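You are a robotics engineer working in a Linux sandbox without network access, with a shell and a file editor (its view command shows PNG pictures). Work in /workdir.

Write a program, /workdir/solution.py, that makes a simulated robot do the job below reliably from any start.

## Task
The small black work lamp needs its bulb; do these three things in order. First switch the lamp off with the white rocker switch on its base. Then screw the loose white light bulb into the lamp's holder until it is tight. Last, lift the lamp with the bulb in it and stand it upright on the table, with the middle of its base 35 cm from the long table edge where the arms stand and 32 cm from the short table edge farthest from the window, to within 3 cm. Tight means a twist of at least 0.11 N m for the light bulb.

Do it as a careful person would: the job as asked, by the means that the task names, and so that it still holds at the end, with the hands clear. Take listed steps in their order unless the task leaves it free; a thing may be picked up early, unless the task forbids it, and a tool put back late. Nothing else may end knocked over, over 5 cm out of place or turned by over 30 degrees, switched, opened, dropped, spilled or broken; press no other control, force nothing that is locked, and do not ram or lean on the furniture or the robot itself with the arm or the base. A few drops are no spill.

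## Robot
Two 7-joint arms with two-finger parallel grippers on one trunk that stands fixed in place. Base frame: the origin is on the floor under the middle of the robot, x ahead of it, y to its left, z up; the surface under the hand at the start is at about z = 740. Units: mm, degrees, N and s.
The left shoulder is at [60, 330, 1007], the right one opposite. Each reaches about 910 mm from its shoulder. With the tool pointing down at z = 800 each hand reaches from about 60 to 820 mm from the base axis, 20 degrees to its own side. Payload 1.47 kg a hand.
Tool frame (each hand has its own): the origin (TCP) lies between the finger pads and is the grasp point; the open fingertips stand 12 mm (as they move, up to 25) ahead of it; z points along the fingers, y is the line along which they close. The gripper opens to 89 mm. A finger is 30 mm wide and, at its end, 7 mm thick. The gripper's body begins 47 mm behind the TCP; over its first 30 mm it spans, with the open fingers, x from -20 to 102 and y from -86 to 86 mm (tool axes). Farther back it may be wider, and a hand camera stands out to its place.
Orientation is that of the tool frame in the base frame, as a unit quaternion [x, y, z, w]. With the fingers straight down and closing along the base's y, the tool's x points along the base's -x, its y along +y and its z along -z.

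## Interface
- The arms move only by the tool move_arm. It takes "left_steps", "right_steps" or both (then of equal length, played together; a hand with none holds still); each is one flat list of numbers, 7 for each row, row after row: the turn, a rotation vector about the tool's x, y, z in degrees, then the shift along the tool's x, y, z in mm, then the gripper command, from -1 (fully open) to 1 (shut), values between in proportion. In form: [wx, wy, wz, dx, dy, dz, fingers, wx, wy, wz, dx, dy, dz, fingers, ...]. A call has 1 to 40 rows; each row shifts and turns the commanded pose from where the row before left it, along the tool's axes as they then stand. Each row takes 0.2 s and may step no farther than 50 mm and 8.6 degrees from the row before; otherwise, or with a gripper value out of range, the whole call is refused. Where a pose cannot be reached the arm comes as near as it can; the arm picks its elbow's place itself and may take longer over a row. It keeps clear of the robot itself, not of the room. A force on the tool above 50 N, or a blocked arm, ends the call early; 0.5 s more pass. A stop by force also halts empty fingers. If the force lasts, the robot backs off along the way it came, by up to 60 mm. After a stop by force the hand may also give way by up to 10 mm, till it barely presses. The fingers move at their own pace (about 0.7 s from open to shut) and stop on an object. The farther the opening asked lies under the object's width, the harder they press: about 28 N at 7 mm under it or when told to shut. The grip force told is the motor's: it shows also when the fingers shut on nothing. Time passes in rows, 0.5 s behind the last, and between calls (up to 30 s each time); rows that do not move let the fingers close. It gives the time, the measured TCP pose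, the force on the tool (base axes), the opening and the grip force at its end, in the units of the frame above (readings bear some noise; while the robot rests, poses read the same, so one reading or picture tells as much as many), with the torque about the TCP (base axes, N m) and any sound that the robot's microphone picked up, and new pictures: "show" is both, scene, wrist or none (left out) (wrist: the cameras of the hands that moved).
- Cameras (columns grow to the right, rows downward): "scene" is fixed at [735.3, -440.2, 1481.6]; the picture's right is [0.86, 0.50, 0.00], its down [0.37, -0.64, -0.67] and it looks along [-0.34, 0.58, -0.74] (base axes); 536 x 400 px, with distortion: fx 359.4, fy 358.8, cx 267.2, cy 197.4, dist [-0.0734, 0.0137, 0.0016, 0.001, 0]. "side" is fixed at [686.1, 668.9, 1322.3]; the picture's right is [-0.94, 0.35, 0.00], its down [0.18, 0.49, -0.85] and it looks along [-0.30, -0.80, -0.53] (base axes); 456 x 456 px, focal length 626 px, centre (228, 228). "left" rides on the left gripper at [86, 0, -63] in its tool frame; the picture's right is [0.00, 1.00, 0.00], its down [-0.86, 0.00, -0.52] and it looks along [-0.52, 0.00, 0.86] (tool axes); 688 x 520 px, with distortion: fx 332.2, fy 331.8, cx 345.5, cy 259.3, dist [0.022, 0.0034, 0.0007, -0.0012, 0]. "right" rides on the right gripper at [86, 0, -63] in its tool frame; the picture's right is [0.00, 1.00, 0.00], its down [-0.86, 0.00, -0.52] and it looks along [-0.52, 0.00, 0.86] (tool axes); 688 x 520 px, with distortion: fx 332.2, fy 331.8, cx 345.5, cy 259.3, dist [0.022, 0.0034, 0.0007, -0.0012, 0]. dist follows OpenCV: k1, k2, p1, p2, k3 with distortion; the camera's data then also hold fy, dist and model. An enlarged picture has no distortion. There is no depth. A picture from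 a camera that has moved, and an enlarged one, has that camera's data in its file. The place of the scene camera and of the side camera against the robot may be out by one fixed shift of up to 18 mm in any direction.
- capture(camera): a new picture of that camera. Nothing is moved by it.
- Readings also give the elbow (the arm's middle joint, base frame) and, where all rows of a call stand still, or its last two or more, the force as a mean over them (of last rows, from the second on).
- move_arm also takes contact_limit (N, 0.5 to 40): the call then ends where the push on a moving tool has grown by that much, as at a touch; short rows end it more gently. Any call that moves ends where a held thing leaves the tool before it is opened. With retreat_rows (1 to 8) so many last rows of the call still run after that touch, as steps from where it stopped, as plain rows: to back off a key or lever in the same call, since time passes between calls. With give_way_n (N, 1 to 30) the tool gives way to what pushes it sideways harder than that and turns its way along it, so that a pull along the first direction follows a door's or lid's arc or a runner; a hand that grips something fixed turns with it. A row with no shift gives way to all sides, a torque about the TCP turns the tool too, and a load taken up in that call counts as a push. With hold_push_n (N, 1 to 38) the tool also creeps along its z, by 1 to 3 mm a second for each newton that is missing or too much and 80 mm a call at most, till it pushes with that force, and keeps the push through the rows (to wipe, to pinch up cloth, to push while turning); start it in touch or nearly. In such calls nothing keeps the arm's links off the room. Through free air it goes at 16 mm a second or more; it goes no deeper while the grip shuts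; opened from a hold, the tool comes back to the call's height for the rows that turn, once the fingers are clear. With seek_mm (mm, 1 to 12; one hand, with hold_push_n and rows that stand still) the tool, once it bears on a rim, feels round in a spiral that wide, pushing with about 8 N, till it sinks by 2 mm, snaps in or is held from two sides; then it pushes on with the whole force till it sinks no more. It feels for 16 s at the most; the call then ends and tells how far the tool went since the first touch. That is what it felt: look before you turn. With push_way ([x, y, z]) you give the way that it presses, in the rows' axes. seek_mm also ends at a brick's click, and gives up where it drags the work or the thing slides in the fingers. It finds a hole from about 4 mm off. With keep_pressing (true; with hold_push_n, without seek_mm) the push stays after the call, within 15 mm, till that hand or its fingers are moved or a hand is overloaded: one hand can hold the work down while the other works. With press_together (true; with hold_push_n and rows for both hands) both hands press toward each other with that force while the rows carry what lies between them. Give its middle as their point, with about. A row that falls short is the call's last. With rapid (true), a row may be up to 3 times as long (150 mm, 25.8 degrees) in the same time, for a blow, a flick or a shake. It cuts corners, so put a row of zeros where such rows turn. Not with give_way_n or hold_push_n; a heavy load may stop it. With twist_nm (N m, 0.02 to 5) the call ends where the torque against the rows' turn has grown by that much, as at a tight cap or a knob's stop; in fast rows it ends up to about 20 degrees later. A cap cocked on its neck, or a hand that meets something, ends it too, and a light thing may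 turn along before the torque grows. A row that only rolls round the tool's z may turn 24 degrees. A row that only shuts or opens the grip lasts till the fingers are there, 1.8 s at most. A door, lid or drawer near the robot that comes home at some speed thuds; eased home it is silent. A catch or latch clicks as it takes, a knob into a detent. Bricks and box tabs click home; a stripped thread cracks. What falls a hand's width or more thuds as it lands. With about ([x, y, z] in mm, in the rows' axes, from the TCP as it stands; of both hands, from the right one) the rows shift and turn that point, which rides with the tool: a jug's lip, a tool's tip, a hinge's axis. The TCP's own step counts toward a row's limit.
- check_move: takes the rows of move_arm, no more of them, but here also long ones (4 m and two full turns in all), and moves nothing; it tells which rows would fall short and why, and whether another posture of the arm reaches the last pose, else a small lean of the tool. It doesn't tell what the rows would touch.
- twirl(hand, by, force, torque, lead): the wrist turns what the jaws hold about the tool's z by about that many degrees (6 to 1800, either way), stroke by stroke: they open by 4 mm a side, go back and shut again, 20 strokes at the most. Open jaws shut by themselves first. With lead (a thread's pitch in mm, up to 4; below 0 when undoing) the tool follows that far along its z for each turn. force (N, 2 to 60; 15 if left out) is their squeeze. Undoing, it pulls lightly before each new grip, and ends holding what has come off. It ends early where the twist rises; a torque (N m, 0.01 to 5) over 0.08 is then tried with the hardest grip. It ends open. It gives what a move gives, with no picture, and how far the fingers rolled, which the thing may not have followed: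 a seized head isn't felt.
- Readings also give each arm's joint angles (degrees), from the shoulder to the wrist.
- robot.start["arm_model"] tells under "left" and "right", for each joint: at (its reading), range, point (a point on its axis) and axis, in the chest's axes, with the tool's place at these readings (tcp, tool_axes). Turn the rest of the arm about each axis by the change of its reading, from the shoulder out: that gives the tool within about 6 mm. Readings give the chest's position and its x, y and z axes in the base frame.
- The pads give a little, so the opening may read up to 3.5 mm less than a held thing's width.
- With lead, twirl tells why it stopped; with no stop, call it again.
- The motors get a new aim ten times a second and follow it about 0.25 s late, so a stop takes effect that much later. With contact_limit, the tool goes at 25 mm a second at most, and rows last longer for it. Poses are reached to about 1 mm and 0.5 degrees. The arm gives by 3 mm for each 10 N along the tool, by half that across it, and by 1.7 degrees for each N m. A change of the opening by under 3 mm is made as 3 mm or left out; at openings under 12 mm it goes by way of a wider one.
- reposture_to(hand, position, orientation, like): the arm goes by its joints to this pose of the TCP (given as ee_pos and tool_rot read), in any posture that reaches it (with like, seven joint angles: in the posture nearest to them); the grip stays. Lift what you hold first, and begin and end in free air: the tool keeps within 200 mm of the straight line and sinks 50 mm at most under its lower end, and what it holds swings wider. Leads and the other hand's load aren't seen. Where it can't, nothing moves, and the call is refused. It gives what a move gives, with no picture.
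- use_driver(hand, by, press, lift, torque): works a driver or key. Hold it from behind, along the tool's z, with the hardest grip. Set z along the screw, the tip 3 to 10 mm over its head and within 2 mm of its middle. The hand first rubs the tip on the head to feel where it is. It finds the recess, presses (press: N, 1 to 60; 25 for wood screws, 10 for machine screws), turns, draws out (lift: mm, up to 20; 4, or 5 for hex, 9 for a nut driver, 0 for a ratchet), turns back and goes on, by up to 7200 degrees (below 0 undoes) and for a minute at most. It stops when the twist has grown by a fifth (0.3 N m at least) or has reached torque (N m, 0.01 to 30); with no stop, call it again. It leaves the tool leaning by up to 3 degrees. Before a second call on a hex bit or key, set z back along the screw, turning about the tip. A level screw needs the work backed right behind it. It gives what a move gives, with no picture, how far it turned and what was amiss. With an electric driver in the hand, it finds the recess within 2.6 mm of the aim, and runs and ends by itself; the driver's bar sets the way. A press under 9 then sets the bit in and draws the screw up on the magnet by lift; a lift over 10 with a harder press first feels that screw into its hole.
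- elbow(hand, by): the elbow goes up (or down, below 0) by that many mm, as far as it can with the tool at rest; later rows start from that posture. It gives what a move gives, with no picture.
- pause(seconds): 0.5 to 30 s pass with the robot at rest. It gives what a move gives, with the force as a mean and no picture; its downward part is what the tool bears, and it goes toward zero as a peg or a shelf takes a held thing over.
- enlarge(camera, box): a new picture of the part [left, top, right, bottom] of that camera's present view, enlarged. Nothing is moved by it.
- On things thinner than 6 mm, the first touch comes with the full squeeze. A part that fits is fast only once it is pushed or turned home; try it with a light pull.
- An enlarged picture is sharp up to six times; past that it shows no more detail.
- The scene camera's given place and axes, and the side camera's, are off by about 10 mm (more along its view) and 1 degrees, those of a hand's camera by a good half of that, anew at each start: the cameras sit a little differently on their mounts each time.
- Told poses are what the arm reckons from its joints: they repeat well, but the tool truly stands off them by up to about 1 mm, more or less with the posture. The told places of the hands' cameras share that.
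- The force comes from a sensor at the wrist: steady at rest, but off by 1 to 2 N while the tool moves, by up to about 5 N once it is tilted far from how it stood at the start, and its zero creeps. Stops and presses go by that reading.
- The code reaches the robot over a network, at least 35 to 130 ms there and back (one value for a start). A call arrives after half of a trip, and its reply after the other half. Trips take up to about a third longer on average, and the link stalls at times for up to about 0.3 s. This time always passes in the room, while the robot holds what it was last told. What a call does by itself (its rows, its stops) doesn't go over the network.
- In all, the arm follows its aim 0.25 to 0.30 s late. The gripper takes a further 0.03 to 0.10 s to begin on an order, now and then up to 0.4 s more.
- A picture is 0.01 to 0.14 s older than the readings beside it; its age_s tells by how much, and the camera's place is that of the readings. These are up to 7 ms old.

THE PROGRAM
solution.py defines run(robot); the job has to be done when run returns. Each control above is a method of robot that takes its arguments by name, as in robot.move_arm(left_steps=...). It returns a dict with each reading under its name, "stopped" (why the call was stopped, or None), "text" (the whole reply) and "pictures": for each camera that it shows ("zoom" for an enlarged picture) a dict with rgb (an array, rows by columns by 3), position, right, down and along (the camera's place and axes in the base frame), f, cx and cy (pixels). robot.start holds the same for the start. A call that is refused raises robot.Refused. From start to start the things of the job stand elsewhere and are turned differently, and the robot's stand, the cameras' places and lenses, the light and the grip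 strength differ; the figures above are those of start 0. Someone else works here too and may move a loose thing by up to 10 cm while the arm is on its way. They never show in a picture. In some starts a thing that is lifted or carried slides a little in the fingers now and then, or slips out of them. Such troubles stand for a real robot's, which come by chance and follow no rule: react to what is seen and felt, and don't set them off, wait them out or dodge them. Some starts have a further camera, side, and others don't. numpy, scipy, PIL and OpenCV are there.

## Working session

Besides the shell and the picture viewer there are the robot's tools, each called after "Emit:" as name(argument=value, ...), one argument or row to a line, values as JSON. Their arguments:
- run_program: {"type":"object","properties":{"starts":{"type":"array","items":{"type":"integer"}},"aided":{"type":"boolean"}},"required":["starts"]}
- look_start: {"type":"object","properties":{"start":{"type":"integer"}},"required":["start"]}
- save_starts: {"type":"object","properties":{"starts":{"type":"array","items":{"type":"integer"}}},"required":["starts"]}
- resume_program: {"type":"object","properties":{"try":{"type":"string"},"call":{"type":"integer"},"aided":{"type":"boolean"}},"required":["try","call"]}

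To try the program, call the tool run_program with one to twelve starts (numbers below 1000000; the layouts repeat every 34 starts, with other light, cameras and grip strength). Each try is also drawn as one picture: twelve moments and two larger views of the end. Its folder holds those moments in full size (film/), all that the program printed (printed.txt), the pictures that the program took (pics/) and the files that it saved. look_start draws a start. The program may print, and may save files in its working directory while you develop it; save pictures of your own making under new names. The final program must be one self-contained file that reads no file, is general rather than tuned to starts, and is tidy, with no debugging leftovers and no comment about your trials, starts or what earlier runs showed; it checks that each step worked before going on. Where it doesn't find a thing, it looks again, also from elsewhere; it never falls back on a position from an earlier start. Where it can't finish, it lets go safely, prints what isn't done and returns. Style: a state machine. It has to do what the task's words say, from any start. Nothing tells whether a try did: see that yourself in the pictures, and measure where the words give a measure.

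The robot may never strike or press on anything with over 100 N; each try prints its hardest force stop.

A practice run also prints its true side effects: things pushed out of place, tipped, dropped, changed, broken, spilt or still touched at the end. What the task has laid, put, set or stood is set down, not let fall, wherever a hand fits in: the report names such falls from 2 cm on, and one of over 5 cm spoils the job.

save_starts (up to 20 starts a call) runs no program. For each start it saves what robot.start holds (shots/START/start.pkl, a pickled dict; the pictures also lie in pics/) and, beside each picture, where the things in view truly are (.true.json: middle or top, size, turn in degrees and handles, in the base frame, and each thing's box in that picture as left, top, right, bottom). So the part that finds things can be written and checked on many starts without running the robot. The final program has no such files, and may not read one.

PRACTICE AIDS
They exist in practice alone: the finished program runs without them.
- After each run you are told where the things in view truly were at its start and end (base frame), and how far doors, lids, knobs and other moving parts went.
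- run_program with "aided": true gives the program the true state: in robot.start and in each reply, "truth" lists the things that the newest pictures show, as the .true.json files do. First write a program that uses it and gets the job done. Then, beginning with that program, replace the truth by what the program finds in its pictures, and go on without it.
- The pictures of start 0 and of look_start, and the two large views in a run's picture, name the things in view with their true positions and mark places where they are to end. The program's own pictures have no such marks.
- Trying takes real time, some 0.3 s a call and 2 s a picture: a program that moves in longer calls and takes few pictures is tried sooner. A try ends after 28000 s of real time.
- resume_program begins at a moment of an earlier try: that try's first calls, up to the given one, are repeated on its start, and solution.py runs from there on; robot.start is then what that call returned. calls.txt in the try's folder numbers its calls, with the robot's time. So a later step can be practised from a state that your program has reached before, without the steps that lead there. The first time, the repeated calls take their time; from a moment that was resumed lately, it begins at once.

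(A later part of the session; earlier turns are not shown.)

```bash
cd /workdir; cat > truth.py <<'E'
import json,glob,pickle,numpy as np
def things(s):
    out={}
    for f in sorted(glob.glob(f'shots/{s}/pics/*.true.json')):
        for t in json.load(open(f))['things']:
            out.setdefault(t['name'],t)
    return out
def start(s): return pickle.load(open(f'shots/{s}/start.pkl','rb'))
if __name__=='__main__':
  for s in range(40):
    t=things(s); d=start(s)
    L=t['work lamp'];B=t['light bulb'];S=t.get('lamp switch');P=t.get('lamp plug');T=t.get('table corner')
    print(s,'L',L['centre'],L['size'],L['yaw'],'B',B['centre'],B['size'],B['tilt'],'S',S and (S['centre'],S['axis'],S['now']),'P',P and P['centre'],'T',T and (T['top'],T['yaw']),list(d['pictures']))
  for s in range(40):
    d=start(s); t=things(s)
    print(s,d['left_ee_pos'],d['right_ee_pos'],d['chest position'],d['chest axes'][0],d['pictures']['scene']['position'],d['pictures']['scene']['along'],[k for k in t if 'lamp' not in k])
E
python3 truth.py
```

```text
0 L [564.0, 130.0, 790.0] [78.0, 78.0, 101.0] 112.0 B [550.0, -50.0, 792.0] [54.0, 54.0, 104.0] 0 S ([586.0, 141.0, 758.0], [0.37, -0.93, 0.0], 10.0) P [580.0, 234.0, 806.0] T ([580.0, -70.0, 740.0], -90.0) ['scene', 'right', 'left', 'side']
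1 L [538.0, 65.0, 790.0] [78.0, 78.0, 101.0] -113.0 B [500.0, -50.0, 792.0] [54.0, 54.0, 104.0] 0 S ([515.0, 73.0, 758.0], [0.39, 0.92, 0.0], 10.0) P [530.0, 234.0, 806.0] T ([530.0, -70.0, 740.0], -90.0) ['scene', 'right', 'left', 'side']
2 L [671.0, 96.0, 790.0] [78.0, 78.0, 101.0] 111.0 B [600.0, -50.0, 792.0] [54.0, 54.0, 104.0] 0 S ([693.0, 106.0, 758.0], [0.36, -0.93, 0.0], 10.0) P [630.0, 234.0, 806.0] T ([630.0, -70.0, 740.0], -90.0) ['scene', 'right', 'left', 'side']
3 L [599.0, 89.0, 790.0] [78.0, 78.0, 101.0] -70.0 B [600.0, -50.0, 792.0] [54.0, 54.0, 104.0] 0 S ([577.0, 79.0, 758.0], [-0.34, 0.94, 0.0], 10.0) P [630.0, 234.0, 806.0] T ([630.0, -70.0, 740.0], -90.0) ['scene', 'right', 'left', 'side']
4 L [535.0, 131.0, 790.0] [78.0, 78.0, 101.0] -75.0 B [500.0, 0.0, 792.0] [54.0, 54.0, 104.0] 0 S ([512.0, 123.0, 758.0], [-0.26, 0.96, 0.0], 10.0) P [530.0, 284.0, 806.0] T ([530.0, -20.0, 740.0], -90.0) ['scene', 'right', 'left', 'side']
5 L [462.0, 135.0, 790.0] [78.0, 78.0, 101.0] -141.0 B [500.0, 0.0, 792.0] [54.0, 54.0, 104.0] 0 S ([445.0, 153.0, 758.0], [0.77, 0.63, 0.0], 10.0) P [530.0, 284.0, 806.0] T ([530.0, -20.0, 740.0], -90.0) ['scene', 'right', 'left', 'side']
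6 L [549.0, 81.0, 790.0] [78.0, 78.0, 101.0] -46.0 B [550.0, -50.0, 792.0] [54.0, 54.0, 104.0] 0 S ([533.0, 62.0, 758.0], [-0.7, 0.71, 0.0], 10.0) P [580.0, 234.0, 806.0] T ([580.0, -70.0, 740.0], -90.0) ['scene', 'right', 'left', 'side']
7 L [599.0, 91.0, 790.0] [78.0, 78.0, 101.0] -83.0 B [500.0, -50.0, 792.0] [54.0, 54.0, 104.0] 0 S ([575.0, 86.0, 758.0], [-0.12, 0.99, 0.0], 10.0) P [530.0, 234.0, 806.0] T ([530.0, -70.0, 740.0], -90.0) ['scene', 'right', 'left', 'side']
8 L [598.0, 92.0, 790.0] [78.0, 78.0, 101.0] 47.0 B [600.0, -100.0, 792.0] [54.0, 54.0, 104.0] 0 S ([617.0, 77.0, 758.0], [-0.68, -0.73, 0.0], 10.0) P [630.0, 184.0, 806.0] T ([630.0, -120.0, 740.0], -90.0) ['scene', 'right', 'left', 'side']
9 L [643.0, 26.0, 790.0] [78.0, 78.0, 101.0] 0.0 B [550.0, -50.0, 792.0] [54.0, 54.0, 104.0] 0 S ([645.0, 1.0, 758.0], [-1.0, 0.0, 0.0], 10.0) P [580.0, 234.0, 806.0] T ([580.0, -70.0, 740.0], -90.0) ['scene', 'right', 'left', 'side']
10 L [663.0, 7.0, 790.0] [78.0, 78.0, 101.0] -77.0 B [600.0, -100.0, 792.0] [54.0, 54.0, 104.0] 0 S ([640.0, 0.0, 758.0], [-0.22, 0.97, 0.0], 10.0) P [630.0, 184.0, 806.0] T ([630.0, -120.0, 740.0], -90.0) ['scene', 'right', 'left', 'side']
11 L [598.0, 104.0, 790.0] [78.0, 78.0, 101.0] 54.0 B [550.0, 0.0, 792.0] [54.0, 54.0, 104.0] 0 S ([619.0, 91.0, 758.0], [-0.59, -0.81, 0.0], 10.0) P [580.0, 284.0, 806.0] T ([580.0, -20.0, 740.0], -90.0) ['scene', 'right', 'left', 'side']
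12 L [628.0, 30.0, 790.0] [78.0, 78.0, 101.0] -89.0 B [550.0, -50.0, 792.0] [54.0, 54.0, 104.0] 0 S ([604.0, 27.0, 758.0], [-0.02, 1.0, 0.0], 10.0) P [580.0, 234.0, 806.0] T ([580.0, -70.0, 740.0], -90.0) ['scene', 'right', 'left', 'side']
13 L [702.0, -24.0, 790.0] [78.0, 78.0, 101.0] 71.0 B [600.0, -100.0, 792.0] [54.0, 54.0, 104.0] 0 S ([726.0, -30.0, 758.0], [-0.32, -0.95, 0.0], 10.0) P [630.0, 184.0, 806.0] T ([630.0, -120.0, 740.0], -90.0) ['scene', 'right', 'left', 'side']
14 L [571.0, 107.0, 790.0] [78.0, 78.0, 101.0] -168.0 B [500.0, 0.0, 792.0] [54.0, 54.0, 104.0] 0 S ([564.0, 130.0, 758.0], [0.98, 0.21, 0.0], 10.0) P [530.0, 284.0, 806.0] T ([530.0, -20.0, 740.0], -90.0) ['scene', 'right', 'left', 'side']
15 L [595.0, -15.0, 790.0] [78.0, 78.0, 101.0] -11.0 B [600.0, -100.0, 792.0] [54.0, 54.0, 104.0] 0 S ([592.0, -39.0, 758.0], [-0.98, 0.19, 0.0], 10.0) P [630.0, 184.0, 806.0] T ([630.0, -120.0, 740.0], -90.0) ['scene', 'right', 'left', 'side']
16 L [597.0, 16.0, 790.0] [78.0, 78.0, 101.0] 57.0 B [550.0, -100.0, 792.0] [54.0, 54.0, 104.0] 0 S ([619.0, 4.0, 758.0], [-0.55, -0.84, 0.0], 10.0) P [580.0, 184.0, 806.0] T ([580.0, -120.0, 740.0], -90.0) ['scene', 'right', 'left', 'side']
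17 L [523.0, 89.0, 790.0] [78.0, 78.0, 101.0] -166.0 B [550.0, -50.0, 792.0] [54.0, 54.0, 104.0] 0 S ([515.0, 112.0, 758.0], [0.97, 0.25, 0.0], 10.0) P [580.0, 234.0, 806.0] T ([580.0, -70.0, 740.0], -90.0) ['scene', 'right', 'left', 'side']
18 L [567.0, 164.0, 790.0] [78.0, 78.0, 101.0] 102.0 B [500.0, 0.0, 792.0] [54.0, 54.0, 104.0] 0 S ([591.0, 171.0, 758.0], [0.2, -0.98, 0.0], 10.0) P [530.0, 284.0, 806.0] T ([530.0, -20.0, 740.0], -90.0) ['scene', 'right', 'left', 'side']
19 L [558.0, 25.0, 790.0] [78.0, 78.0, 101.0] 63.0 B [500.0, -100.0, 792.0] [54.0, 54.0, 104.0] 0 S ([581.0, 15.0, 758.0], [-0.46, -0.89, 0.0], 10.0) P [530.0, 184.0, 806.0] T ([530.0, -120.0, 740.0], -90.0) ['scene', 'right', 'left', 'side']
20 L [515.0, 99.0, 790.0] [78.0, 78.0, 101.0] -149.0 B [500.0, 0.0, 792.0] [54.0, 54.0, 104.0] 0 S ([501.0, 119.0, 758.0], [0.86, 0.51, 0.0], 10.0) P [530.0, 284.0, 806.0] T ([530.0, -20.0, 740.0], -90.0) ['scene', 'right', 'left', 'side']
21 L [630.0, 32.0, 790.0] [78.0, 78.0, 101.0] 75.0 B [600.0, -100.0, 792.0] [54.0, 54.0, 104.0] 0 S ([654.0, 27.0, 758.0], [-0.27, -0.96, 0.0], 10.0) P [630.0, 184.0, 806.0] T ([630.0, -120.0, 740.0], -90.0) ['scene', 'right', 'left', 'side']
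22 L [638.0, 2.0, 790.0] [78.0, 78.0, 101.0] -159.0 B [550.0, -100.0, 792.0] [54.0, 54.0, 104.0] 0 S ([627.0, 24.0, 758.0], [0.93, 0.36, 0.0], 10.0) P [580.0, 184.0, 806.0] T ([580.0, -120.0, 740.0], -90.0) ['scene', 'right', 'left', 'side']
23 L [648.0, -7.0, 790.0] [78.0, 78.0, 101.0] 59.0 B [550.0, -100.0, 792.0] [54.0, 54.0, 104.0] 0 S ([670.0, -18.0, 758.0], [-0.52, -0.86, 0.0], 10.0) P [580.0, 184.0, 806.0] T ([580.0, -120.0, 740.0], -90.0) ['scene', 'right', 'left', 'side']
24 L [574.0, 97.0, 790.0] [78.0, 78.0, 101.0] -111.0 B [600.0, -50.0, 792.0] [54.0, 54.0, 104.0] 0 S ([550.0, 104.0, 758.0], [0.35, 0.94, 0.0], 10.0) P [630.0, 234.0, 806.0] T ([630.0, -70.0, 740.0], -90.0) ['scene', 'right', 'left', 'side']
25 L [612.0, 48.0, 790.0] [78.0, 78.0, 101.0] -155.0 B [550.0, -50.0, 792.0] [54.0, 54.0, 104.0] 0 S ([600.0, 69.0, 758.0], [0.91, 0.42, 0.0], 10.0) P [580.0, 234.0, 806.0] T ([580.0, -70.0, 740.0], -90.0) ['scene', 'right', 'left', 'side']
26 L [706.0, -44.0, 790.0] [78.0, 78.0, 101.0] 12.0 B [600.0, -100.0, 792.0] [54.0, 54.0, 104.0] 0 S ([713.0, -68.0, 758.0], [-0.98, -0.21, 0.0], 10.0) P [630.0, 184.0, 806.0] T ([630.0, -120.0, 740.0], -90.0) ['scene', 'right', 'left', 'side']
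27 L [544.0, 131.0, 790.0] [78.0, 78.0, 101.0] -173.0 B [500.0, -50.0, 792.0] [54.0, 54.0, 104.0] 0 S ([539.0, 155.0, 758.0], [0.99, 0.13, 0.0], 10.0) P [530.0, 234.0, 806.0] T ([530.0, -70.0, 740.0], -90.0) ['scene', 'right', 'left', 'side']
28 L [698.0, -87.0, 790.0] [78.0, 78.0, 101.0] -71.0 B [600.0, -100.0, 792.0] [54.0, 54.0, 104.0] 0 S ([676.0, -97.0, 758.0], [-0.33, 0.94, 0.0], 10.0) P [630.0, 184.0, 806.0] T ([630.0, -120.0, 740.0], -90.0) ['scene', 'right', 'left', 'side']
29 L [688.0, -26.0, 790.0] [78.0, 78.0, 101.0] -81.0 B [600.0, 0.0, 792.0] [54.0, 54.0, 104.0] 0 S ([664.0, -32.0, 758.0], [-0.15, 0.99, 0.0], 10.0) P [630.0, 284.0, 806.0] T ([630.0, -20.0, 740.0], -90.0) ['scene', 'right', 'left', 'side']
30 L [569.0, 136.0, 790.0] [78.0, 78.0, 101.0] -170.0 B [550.0, -50.0, 792.0] [54.0, 54.0, 104.0] 0 S ([563.0, 160.0, 758.0], [0.99, 0.17, 0.0], 10.0) P [580.0, 234.0, 806.0] T ([580.0, -70.0, 740.0], -90.0) ['scene', 'right', 'left', 'side']
31 L [698.0, 108.0, 790.0] [78.0, 78.0, 101.0] 99.0 B [600.0, -50.0, 792.0] [54.0, 54.0, 104.0] 0 S ([722.0, 113.0, 758.0], [0.15, -0.99, 0.0], 10.0) P [630.0, 234.0, 806.0] T ([630.0, -70.0, 740.0], -90.0) ['scene', 'right', 'left', 'side']
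32 L [646.0, -27.0, 790.0] [78.0, 78.0, 101.0] -137.0 B [550.0, -50.0, 792.0] [54.0, 54.0, 104.0] 0 S ([628.0, -10.0, 758.0], [0.74, 0.68, 0.0], 10.0) P [580.0, 234.0, 806.0] T ([580.0, -70.0, 740.0], -90.0) ['scene', 'right', 'left', 'side']
33 L [588.0, 102.0, 790.0] [78.0, 78.0, 101.0] 44.0 B [600.0, -50.0, 792.0] [54.0, 54.0, 104.0] 0 S ([607.0, 86.0, 758.0], [-0.71, -0.7, 0.0], 10.0) P [630.0, 234.0, 806.0] T ([630.0, -70.0, 740.0], -90.0) ['scene', 'right', 'left', 'side']
34 L [564.0, 130.0, 790.0] [78.0, 78.0, 101.0] 112.0 B [550.0, -50.0, 792.0] [54.0, 54.0, 104.0] 0 S ([586.0, 141.0, 758.0], [0.37, -0.93, 0.0], 10.0) P [580.0, 234.0, 806.0] T ([580.0, -70.0, 740.0], -90.0) ['scene', 'right', 'left', 'side']
35 L [538.0, 65.0, 790.0] [78.0, 78.0, 101.0] -113.0 B [500.0, -50.0, 792.0] [54.0, 54.0, 104.0] 0 S ([515.0, 73.0, 758.0], [0.39, 0.92, 0.0], 10.0) P [530.0, 234.0, 806.0] T ([530.0, -70.0, 740.0], -90.0) ['scene', 'right', 'left', 'side']
36 L [671.0, 96.0, 790.0] [78.0, 78.0, 101.0] 111.0 B [600.0, -50.0, 792.0] [54.0, 54.0, 104.0] 0 S ([693.0, 106.0, 758.0], [0.36, -0.93, 0.0], 10.0) P [630.0, 234.0, 806.0] T ([630.0, -70.0, 740.0], -90.0) ['scene', 'right', 'left', 'side']
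37 L [599.0, 89.0, 790.0] [78.0, 78.0, 101.0] -70.0 B [600.0, -50.0, 792.0] [54.0, 54.0, 104.0] 0 S ([577.0, 79.0, 758.0], [-0.34, 0.94, 0.0], 10.0) P [630.0, 234.0, 806.0] T ([630.0, -70.0, 740.0], -90.0) ['scene', 'right', 'left', 'side']
38 L [535.0, 131.0, 790.0] [78.0, 78.0, 101.0] -75.0 B [500.0, 0.0, 792.0] [54.0, 54.0, 104.0] 0 S ([512.0, 123.0, 758.0], [-0.26, 0.96, 0.0], 10.0) P [530.0, 284.0, 806.0] T ([530.0, -20.0, 740.0], -90.0) ['scene', 'right', 'left', 'side']
39 L [462.0, 135.0, 790.0] [78.0, 78.0, 101.0] -141.0 B [500.0, 0.0, 792.0] [54.0, 54.0, 104.0] 0 S ([445.0, 153.0, 758.0], [0.77, 0.63, 0.0], 10.0) P [530.0, 284.0, 806.0] T ([530.0, -20.0, 740.0], -90.0) ['scene', 'right', 'left', 'side']
0 [379.1, 266.1, 1126.7] [374.2, -117.3, 1067.6] [0.2, -0.1, 1007.1] [1.0, -0.0002, 0.0] [ 735.3 -440.2 1481.6] [-0.3386  0.5833 -0.7383] ['table corner', 'light bulb', 'memory stick', 'fan speed button', 'reset button', 'power button', 'tester switch']
1 [393.9, 243.0, 1048.2] [379.1, -98.3, 1061.6] [-0.0, 0.1, 1007.1] [1.0, -0.0002, 0.0] [ 281.4 -586.2 1354.4] [ 0.2233  0.7883 -0.5734] ['table corner', 'light bulb', 'fan speed button', 'reset button', 'power button', 'memory stick', 'bit case lid', 'bit case', 'tester switch']
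2 [336.5, 200.0, 1126.9] [377.7, -103.7, 1088.9] [-0.0, 0.0, 1007.1] [1.0, -0.0002, 0.0] [ 867.   408.2 1472.1] [-0.4923 -0.4792 -0.7267] ['table corner', 'light bulb', 'memory stick', 'fan speed button', 'reset button', 'power button']
3 [422.9, 188.1, 1083.7] [378.9, -100.2, 1073.6] [-0.2, 0.1, 1006.8] [1.0, -0.0002, 0.0] [ 847.  -328.7 1529.1] [-0.4202  0.3898 -0.8194] ['table corner', 'light bulb', 'memory stick', 'fan speed button', 'reset button', 'power button']
4 [369.7, 278.5, 1078.2] [442.7, -134.7, 1022.4] [-0.0, 0.0, 1007.0] [1.0, -0.0002, 0.0] [ 873.8  571.  1291.7] [-0.6227 -0.6135 -0.4856] ['table corner', 'light bulb', 'memory stick', 'reset button', 'fan speed button', 'power button', 'tester switch', 'speed dial', 'fan tester', 'block battery']
5 [466.4, 394.6, 1062.6] [444.2, -129.1, 1042.9] [0.1, -0.1, 1006.8] [1.0, -0.0002, 0.0] [1088.7  335.7 1849.4] [-0.6164 -0.1829 -0.7659] ['table corner', 'light bulb', 'reset button', 'fan speed button', 'memory stick', 'power button', 'tester switch', 'speed dial', 'bit case lid', 'fan tester']
6 [423.0, 187.6, 1049.4] [427.7, -177.6, 1052.0] [-0.1, 0.1, 1007.1] [1.0, -0.0002, 0.0] [ 926.8 -276.9 1466. ] [-0.5836  0.3123 -0.7496] ['table corner', 'light bulb', 'memory stick', 'reset button', 'fan speed button', 'power button', 'tester switch', 'speed dial', 'bit case lid', 'bit case']
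7 [396.9, 237.7, 1106.2] [427.7, -176.7, 1048.3] [0.0, 0.1, 1007.1] [1.0, -0.0002, 0.0] [ 822.8 -276.6 1515.6] [-0.4724  0.3698 -0.8   ] ['table corner', 'light bulb', 'reset button', 'fan speed button', 'memory stick', 'power button', 'tester switch', 'speed dial', 'fan tester', 'bit case lid']
8 [408.2, 218.5, 1035.7] [434.0, -160.9, 1063.5] [0.1, -0.0, 1006.9] [1.0, -0.0002, 0.0] [1082.9 -725.6 1599.2] [-0.4861  0.5945 -0.6405] ['table corner', 'light bulb', 'memory stick', 'fan speed button', 'reset button', 'power button', 'bit case lid', 'tester switch', 'bit case']
9 [421.0, 191.9, 1081.2] [435.5, -156.5, 1039.1] [-0.1, 0.0, 1007.1] [1.0, -0.0002, 0.0] [ 937.9 -467.8 1813.3] [-0.3931  0.4057 -0.8251] ['table corner', 'light bulb', 'memory stick', 'reset button', 'fan speed button', 'power button', 'tester switch', 'speed dial', 'fan tester', 'bit case lid']
10 [438.9, 145.7, 1034.7] [353.0, -169.3, 1103.2] [0.0, 0.3, 1007.2] [1.0, 0.0, 0.0] [ 850.3 -616.  1301.2] [-0.4385  0.6937 -0.5714] ['table corner', 'light bulb', 'bit case lid', 'bit case', 'power button']
11 [421.4, 191.6, 1064.6] [431.9, -165.7, 1043.3] [0.0, -0.0, 1007.0] [1.0, -0.0002, 0.0] [ 425.9  630.  1295.5] [ 0.0887 -0.8496 -0.52  ] ['table corner', 'light bulb', 'memory stick', 'tester switch', 'reset button', 'fan speed button', 'speed dial', 'power button', 'fan tester', 'block battery']
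12 [430.6, 168.2, 1031.9] [427.0, -178.4, 1049.0] [0.0, 0.2, 1006.9] [1.0, -0.0002, 0.0] [ 901.6 -341.9 1448.2] [-0.5287  0.3959 -0.7508] ['table corner', 'light bulb', 'memory stick', 'reset button', 'fan speed button', 'power button', 'tester switch', 'bit case lid', 'bit case', 'speed dial']
13 [446.0, 124.0, 1057.7] [357.1, -161.5, 1114.6] [0.2, -0.1, 1007.0] [1.0, 0.0, 0.0] [ 733.3 -445.6 1527.9] [-0.2612  0.4892 -0.8321] ['table corner', 'light bulb', 'power button', 'bit case lid', 'bit case', 'fan speed button']
14 [432.1, 292.6, 1038.7] [374.4, -113.9, 1090.4] [-0.2, -0.1, 1006.9] [1.0, -0.0002, 0.0] [ 906.   251.3 1509.3] [-0.6249 -0.1883 -0.7576] ['table corner', 'light bulb', 'bit case lid', 'reset button', 'fan speed button', 'bit case', 'power button', 'memory stick', 'tester switch', 'cable tie']
15 [376.8, 106.5, 1083.0] [362.1, -150.1, 1107.6] [0.1, -0.1, 1006.9] [1.0, 0.0, 0.0] [1376.6 -818.4 1900.7] [-0.5744  0.4738 -0.6675] ['table corner', 'light bulb']
16 [369.7, 129.0, 1089.5] [401.9, -229.2, 1053.5] [0.0, -0.1, 1007.0] [1.0, -0.0002, 0.0] [1200.1  428.  1604.8] [-0.6736 -0.3857 -0.6305] ['table corner', 'light bulb', 'memory stick', 'fan speed button', 'tester switch', 'power button', 'speed dial', 'fan tester']
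17 [416.4, 202.8, 1058.7] [382.2, -85.3, 1066.9] [-0.1, 0.1, 1006.9] [1.0, -0.0002, 0.0] [ 199.6 -581.3 1338.9] [ 0.3599  0.7743 -0.5205] ['table corner', 'light bulb', 'memory stick', 'fan speed button', 'reset button', 'power button', 'bit case lid', 'bit case']
18 [502.7, 407.4, 1022.5] [389.2, -43.5, 1062.4] [0.0, -0.1, 1007.0] [1.0, -0.0002, 0.0] [ 843.5 -470.8 1822.5] [-0.328   0.4651 -0.8223] ['table corner', 'light bulb', 'bit case lid', 'fan speed button', 'reset button', 'bit case', 'power button', 'memory stick', 'cable tie', 'screwdriver']
19 [426.9, 178.5, 1051.7] [439.5, -255.0, 1088.4] [0.1, 0.2, 1007.0] [1.0, -0.0002, 0.0] [1094.4  468.8 1659.1] [-0.5825 -0.4671 -0.6652] ['table corner', 'reset button', 'fan speed button', 'light bulb', 'power button', 'front radiator screw', 'memory stick', 'bit case lid', 'tester switch', 'bit case']
20 [457.9, 304.7, 1038.8] [434.3, -157.8, 1018.5] [-0.2, 0.2, 1006.9] [1.0, -0.0002, 0.0] [ 952.4  243.3 1463. ] [-0.7102 -0.2104 -0.6718] ['table corner', 'light bulb', 'memory stick', 'tester switch', 'reset button', 'fan speed button', 'speed dial', 'bit case lid', 'power button', 'fan tester']
21 [435.0, 158.2, 1018.4] [409.6, -215.1, 1045.3] [-0.1, 0.0, 1007.0] [1.0, -0.0002, 0.0] [ 819.7 -558.3 1395.4] [-0.3879  0.6199 -0.6821] ['table corner', 'light bulb', 'memory stick', 'bit case lid', 'bit case', 'tester switch', 'reset button', 'fan speed button', 'power button', 'speed dial']
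22 [435.4, 157.2, 1070.7] [436.8, -154.1, 1070.4] [0.2, -0.2, 1007.0] [1.0, -0.0002, 0.0] [ 387.6  509.4 1410.4] [ 0.1793 -0.7523 -0.6339] ['table corner', 'light bulb', 'fan speed button', 'reset button', 'power button', 'memory stick', 'bit case lid', 'bit case', 'tester switch']
23 [431.7, 166.8, 1071.2] [414.1, -208.0, 1037.7] [-0.0, 0.1, 1007.1] [1.0, -0.0002, 0.0] [ 763.4  309.2 1538.3] [-0.3765 -0.4596 -0.8043] ['table corner', 'light bulb', 'memory stick', 'reset button', 'fan speed button', 'power button', 'tester switch', 'speed dial', 'bit case lid', 'bit case']
24 [427.6, 177.2, 1025.9] [376.1, -107.1, 1122.8] [0.0, 0.1, 1007.0] [1.0, 0.0, 0.0] [ 722.1 -597.2 1356.6] [-0.3037  0.7281 -0.6145] ['table corner', 'light bulb', 'bit case lid', 'bit case', 'fan speed button', 'power button', 'reset button']
25 [425.4, 182.3, 1029.6] [426.7, -180.2, 1042.3] [0.0, -0.0, 1007.0] [1.0, -0.0002, 0.0] [ 904.9  323.8 1453. ] [-0.5876 -0.3769 -0.716 ] ['table corner', 'light bulb', 'memory stick', 'reset button', 'fan speed button', 'tester switch', 'power button', 'bit case lid', 'speed dial', 'bit case']
26 [370.1, 128.2, 1122.4] [417.1, -200.0, 1071.9] [0.1, 0.3, 1007.0] [1.0, -0.0002, 0.0] [ 981.9  399.4 1343. ] [-0.6243 -0.5526 -0.5522] ['table corner', 'light bulb', 'memory stick', 'fan speed button', 'reset button', 'power button', 'tester switch']
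27 [375.5, 270.4, 1097.4] [385.3, -71.7, 1098.5] [0.0, 0.0, 1007.0] [1.0, -0.0002, 0.0] [ 398.7 -581.2 1377.1] [ 0.0633  0.7871 -0.6136] ['table corner', 'light bulb', 'fan speed button', 'reset button', 'power button', 'memory stick', 'bit case lid', 'bit case']
28 [385.2, 70.1, 1100.8] [333.6, -205.1, 1119.8] [-0.1, 0.0, 1007.1] [1.0, -0.0002, 0.0] [ 661.4 -635.9 1386.7] [-0.217   0.7282 -0.6501] ['table corner', 'light bulb']
29 [365.4, 141.6, 1118.9] [428.6, -174.4, 1063.7] [0.1, 0.1, 1007.1] [1.0, -0.0002, 0.0] [ 800.7  545.4 1309.5] [-0.4056 -0.74   -0.5366] ['table corner', 'light bulb', 'memory stick', 'tester switch', 'speed dial', 'reset button', 'fan speed button', 'fan tester', 'power button']
30 [415.4, 203.2, 1070.2] [377.0, -104.7, 1068.2] [0.0, -0.2, 1007.2] [1.0, -0.0002, 0.0] [1003.5  -93.2 1467. ] [-0.718   0.1797 -0.6725] ['table corner', 'light bulb', 'memory stick', 'fan speed button', 'reset button', 'power button', 'bit case lid', 'bit case']
31 [404.0, 226.1, 1047.7] [443.6, -130.4, 1042.4] [-0.1, 0.0, 1007.1] [1.0, -0.0002, 0.0] [1117.1  320.9 1323.3] [-0.7612 -0.2983 -0.5758] ['table corner', 'light bulb', 'memory stick', 'fan speed button', 'reset button', 'power button', 'tester switch', 'speed dial', 'bit case lid']
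32 [422.8, 187.7, 1078.6] [424.8, -184.7, 1019.3] [-0.0, 0.0, 1006.9] [1.0, -0.0002, 0.0] [ 850.5  276.9 1520.3] [-0.5099 -0.3385 -0.7909] ['table corner', 'light bulb', 'memory stick', 'tester switch', 'reset button', 'fan speed button', 'speed dial', 'power button', 'fan tester', 'bit case lid']
33 [423.4, 185.8, 1079.8] [379.8, -95.3, 1125.5] [0.0, 0.1, 1007.1] [1.0, 0.0, 0.0] [ 855.3 -500.1 1386.7] [-0.4435  0.6024 -0.6636] ['table corner', 'light bulb', 'fan speed button', 'reset button', 'power button']
34 [380.4, 263.4, 1080.2] [380.6, -92.6, 1079.5] [-0.1, 0.0, 1006.9] [1.0, 0.0, 0.0] [ 884.5 -440.3 1384.2] [-0.4965  0.5706 -0.6542] ['table corner', 'light bulb', 'fan speed button', 'reset button', 'memory stick', 'power button']
35 [454.8, 220.8, 1023.0] [430.8, -169.1, 1021.6] [0.1, 0.2, 1007.0] [1.0, -0.0002, 0.0] [ 495.2 -931.9 1494.8] [-0.0522  0.8386 -0.5422] ['table corner', 'light bulb', 'memory stick', 'reset button', 'fan speed button', 'power button', 'bit case lid', 'tester switch', 'bit case', 'speed dial']
36 [388.7, 250.1, 1061.1] [382.2, -85.5, 1102.2] [0.0, 0.1, 1006.9] [1.0, -0.0002, 0.0] [ 695.7 -601.9 1321.9] [-0.2172  0.7838 -0.5818] ['table corner', 'light bulb', 'fan speed button', 'memory stick', 'reset button', 'power button']
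37 [413.7, 208.1, 1032.7] [368.6, -132.3, 1115.3] [0.0, 0.1, 1006.9] [1.0, 0.0, 0.0] [ 988.5 -249.2 1472.7] [-0.5967  0.2804 -0.7519] ['table corner', 'light bulb', 'bit case lid', 'bit case']
38 [404.3, 224.8, 1087.5] [447.6, -119.8, 1053.2] [0.1, -0.0, 1006.7] [1.0, -0.0002, 0.0] [ 852.8 -211.6 1491.6] [-0.5244  0.3206 -0.7888] ['table corner', 'light bulb', 'reset button', 'fan speed button', 'power button', 'memory stick', 'tester switch', 'speed dial', 'fan tester', 'bit case lid']
39 [473.2, 394.3, 1034.5] [383.6, -78.0, 1118.0] [0.0, 0.0, 1007.0] [1.0, -0.0002, 0.0] [1083.2  662.8 1708.7] [-0.6102 -0.4654 -0.6412] ['table corner', 'fan speed button', 'reset button', 'bit case lid', 'light bulb', 'power button', 'bit case', 'memory stick', 'cable tie']
```

```bash
cd /workdir; mkdir -p v; cat > montage.py <<'E'
import cv2,numpy as np
def montage(ims,cols,labels=None,size=None):
    if size: ims=[cv2.resize(i,size,interpolation=cv2.INTER_AREA if i.shape[1]>size[0] else cv2.INTER_CUBIC) for i in ims]
    h=max(i.shape[0] for i in ims);w=max(i.shape[1] for i in ims)
    rows=(len(ims)+cols-1)//cols
    M=np.zeros((rows*h,cols*w,3),np.uint8)
    for k,i in enumerate(ims):
        r,c=divmod(k,cols); M[r*h:r*h+i.shape[0],c*w:c*w+i.shape[1]]=i
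        if labels: cv2.putText(M,str(labels[k]),(c*w+3,r*h+16),0,0.55,(0,255,255),1,cv2.LINE_AA)
    return M
E
python3 -c "
import cv2
from montage import *
for cam in ['scene','left','right']:
  for a in (0,12):
    ims=[cv2.imread(f'shots/{s}/pics/000_{cam}.png') for s in range(a,a+12)]
    cv2.imwrite(f'v/m_{cam}{a}.png',montage(ims,4,list(range(a,a+12)),(480,360)))
"
```

```text
(no output)
```

View /workdir/v/m_scene0.png

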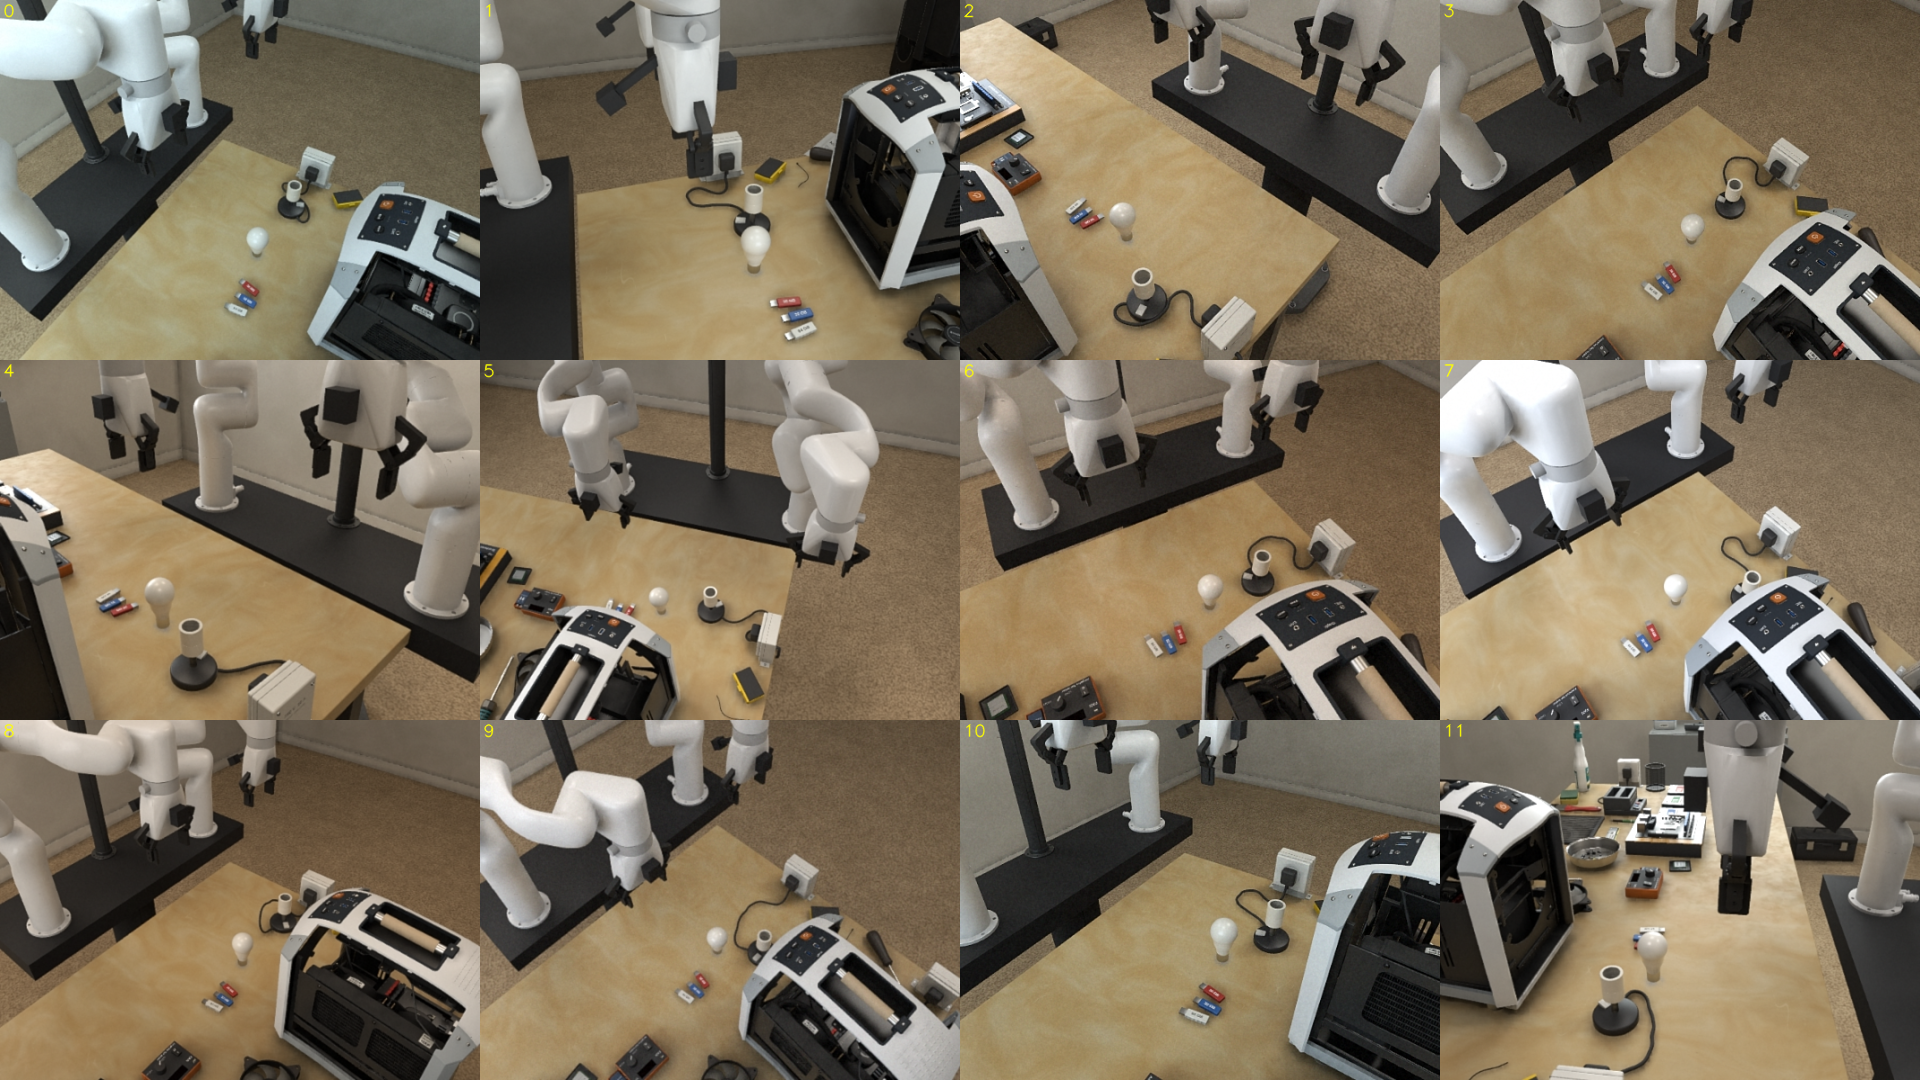

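View /workdir/v/m_left0.png

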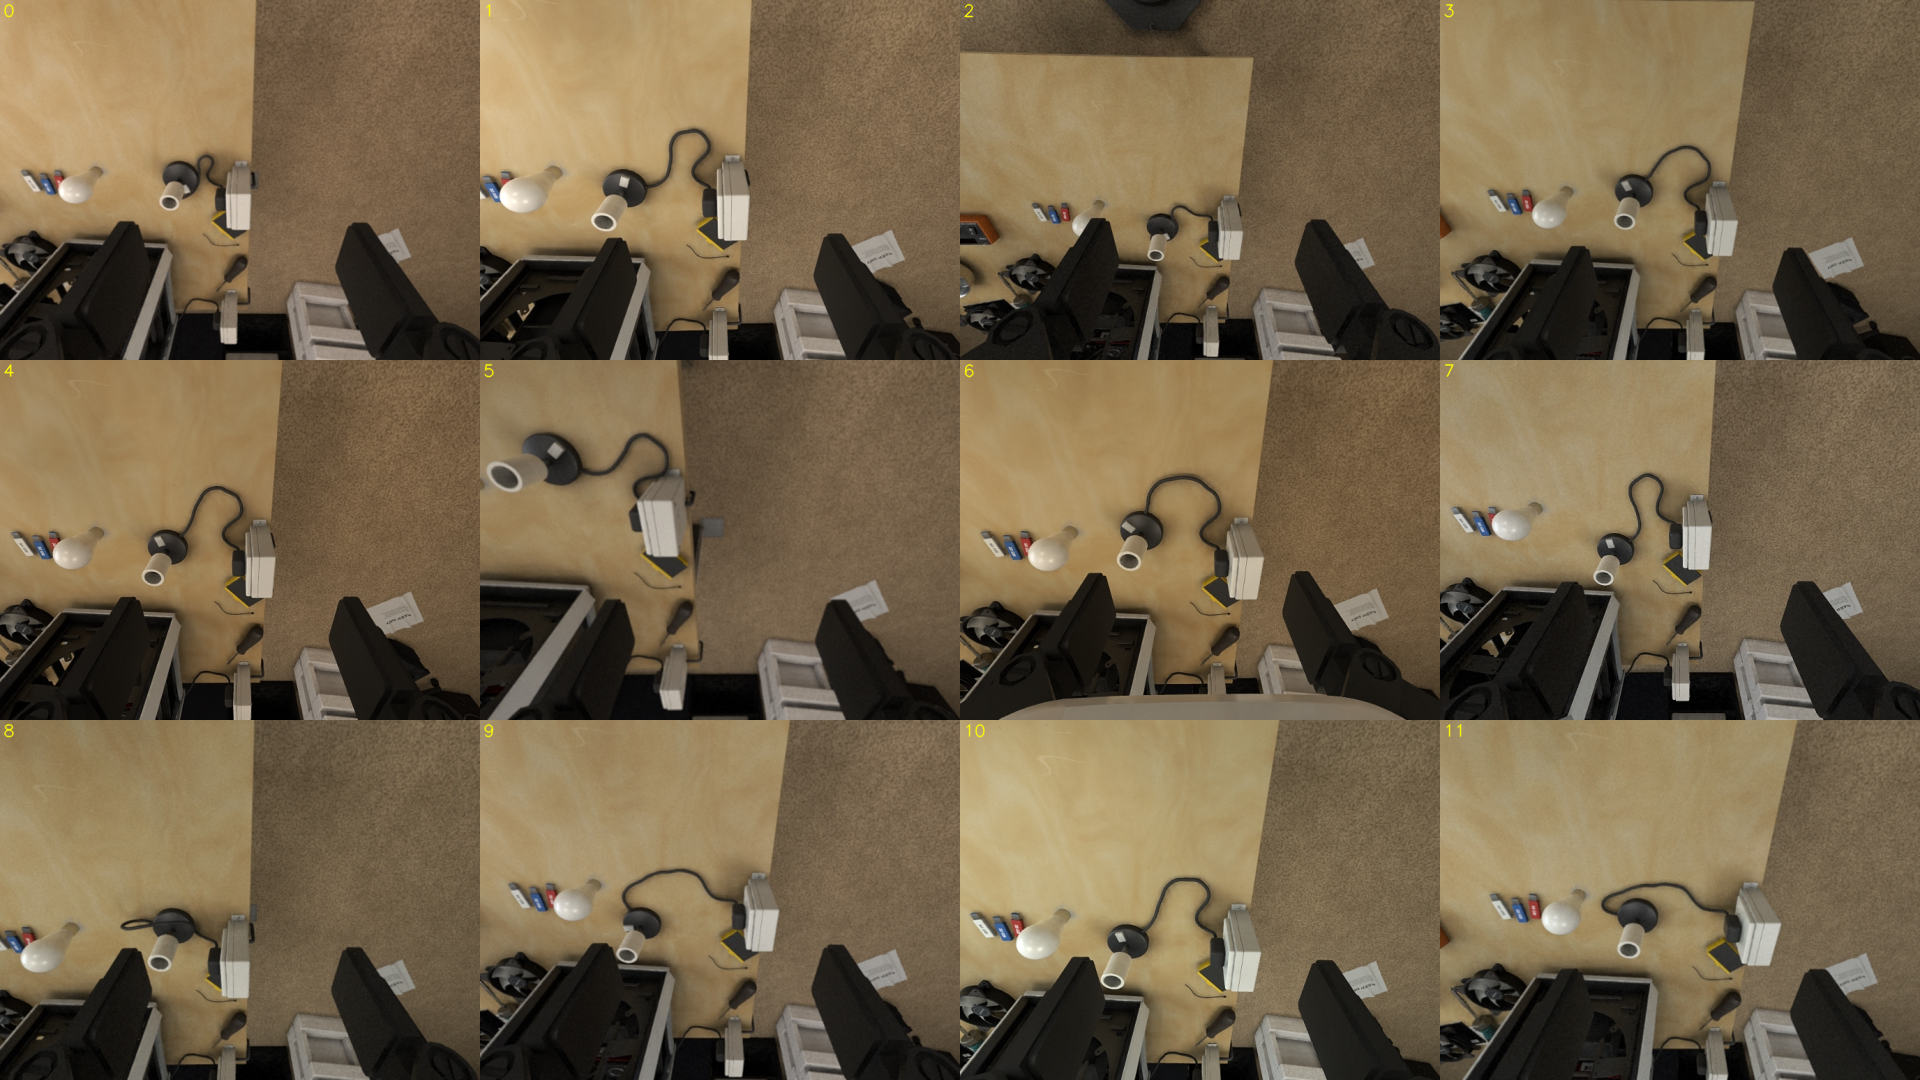

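```bash
cd /workdir; python3 -c "
import cv2,json
from montage import *
ims=[];lab=[]
for s in range(0,34):
    f=f'shots/{s}/pics/000_side'
    t={x['name']:x for x in json.load(open(f+'.true.json'))['things']}
    im=cv2.imread(f+'.png')
    b=t['work lamp'].get('box')
    if not b: continue
    cx,cy=(b[0]+b[2])//2,(b[1]+b[3])//2
    im=cv2.copyMakeBorder(im,80,80,80,80,0)
    ims.append(im[cy:cy+160,cx:cx+160]);lab.append(s)
cv2.imwrite('v/a.png',montage(ims,7,lab,(280,280)))
"
```

```text
(no output)
```

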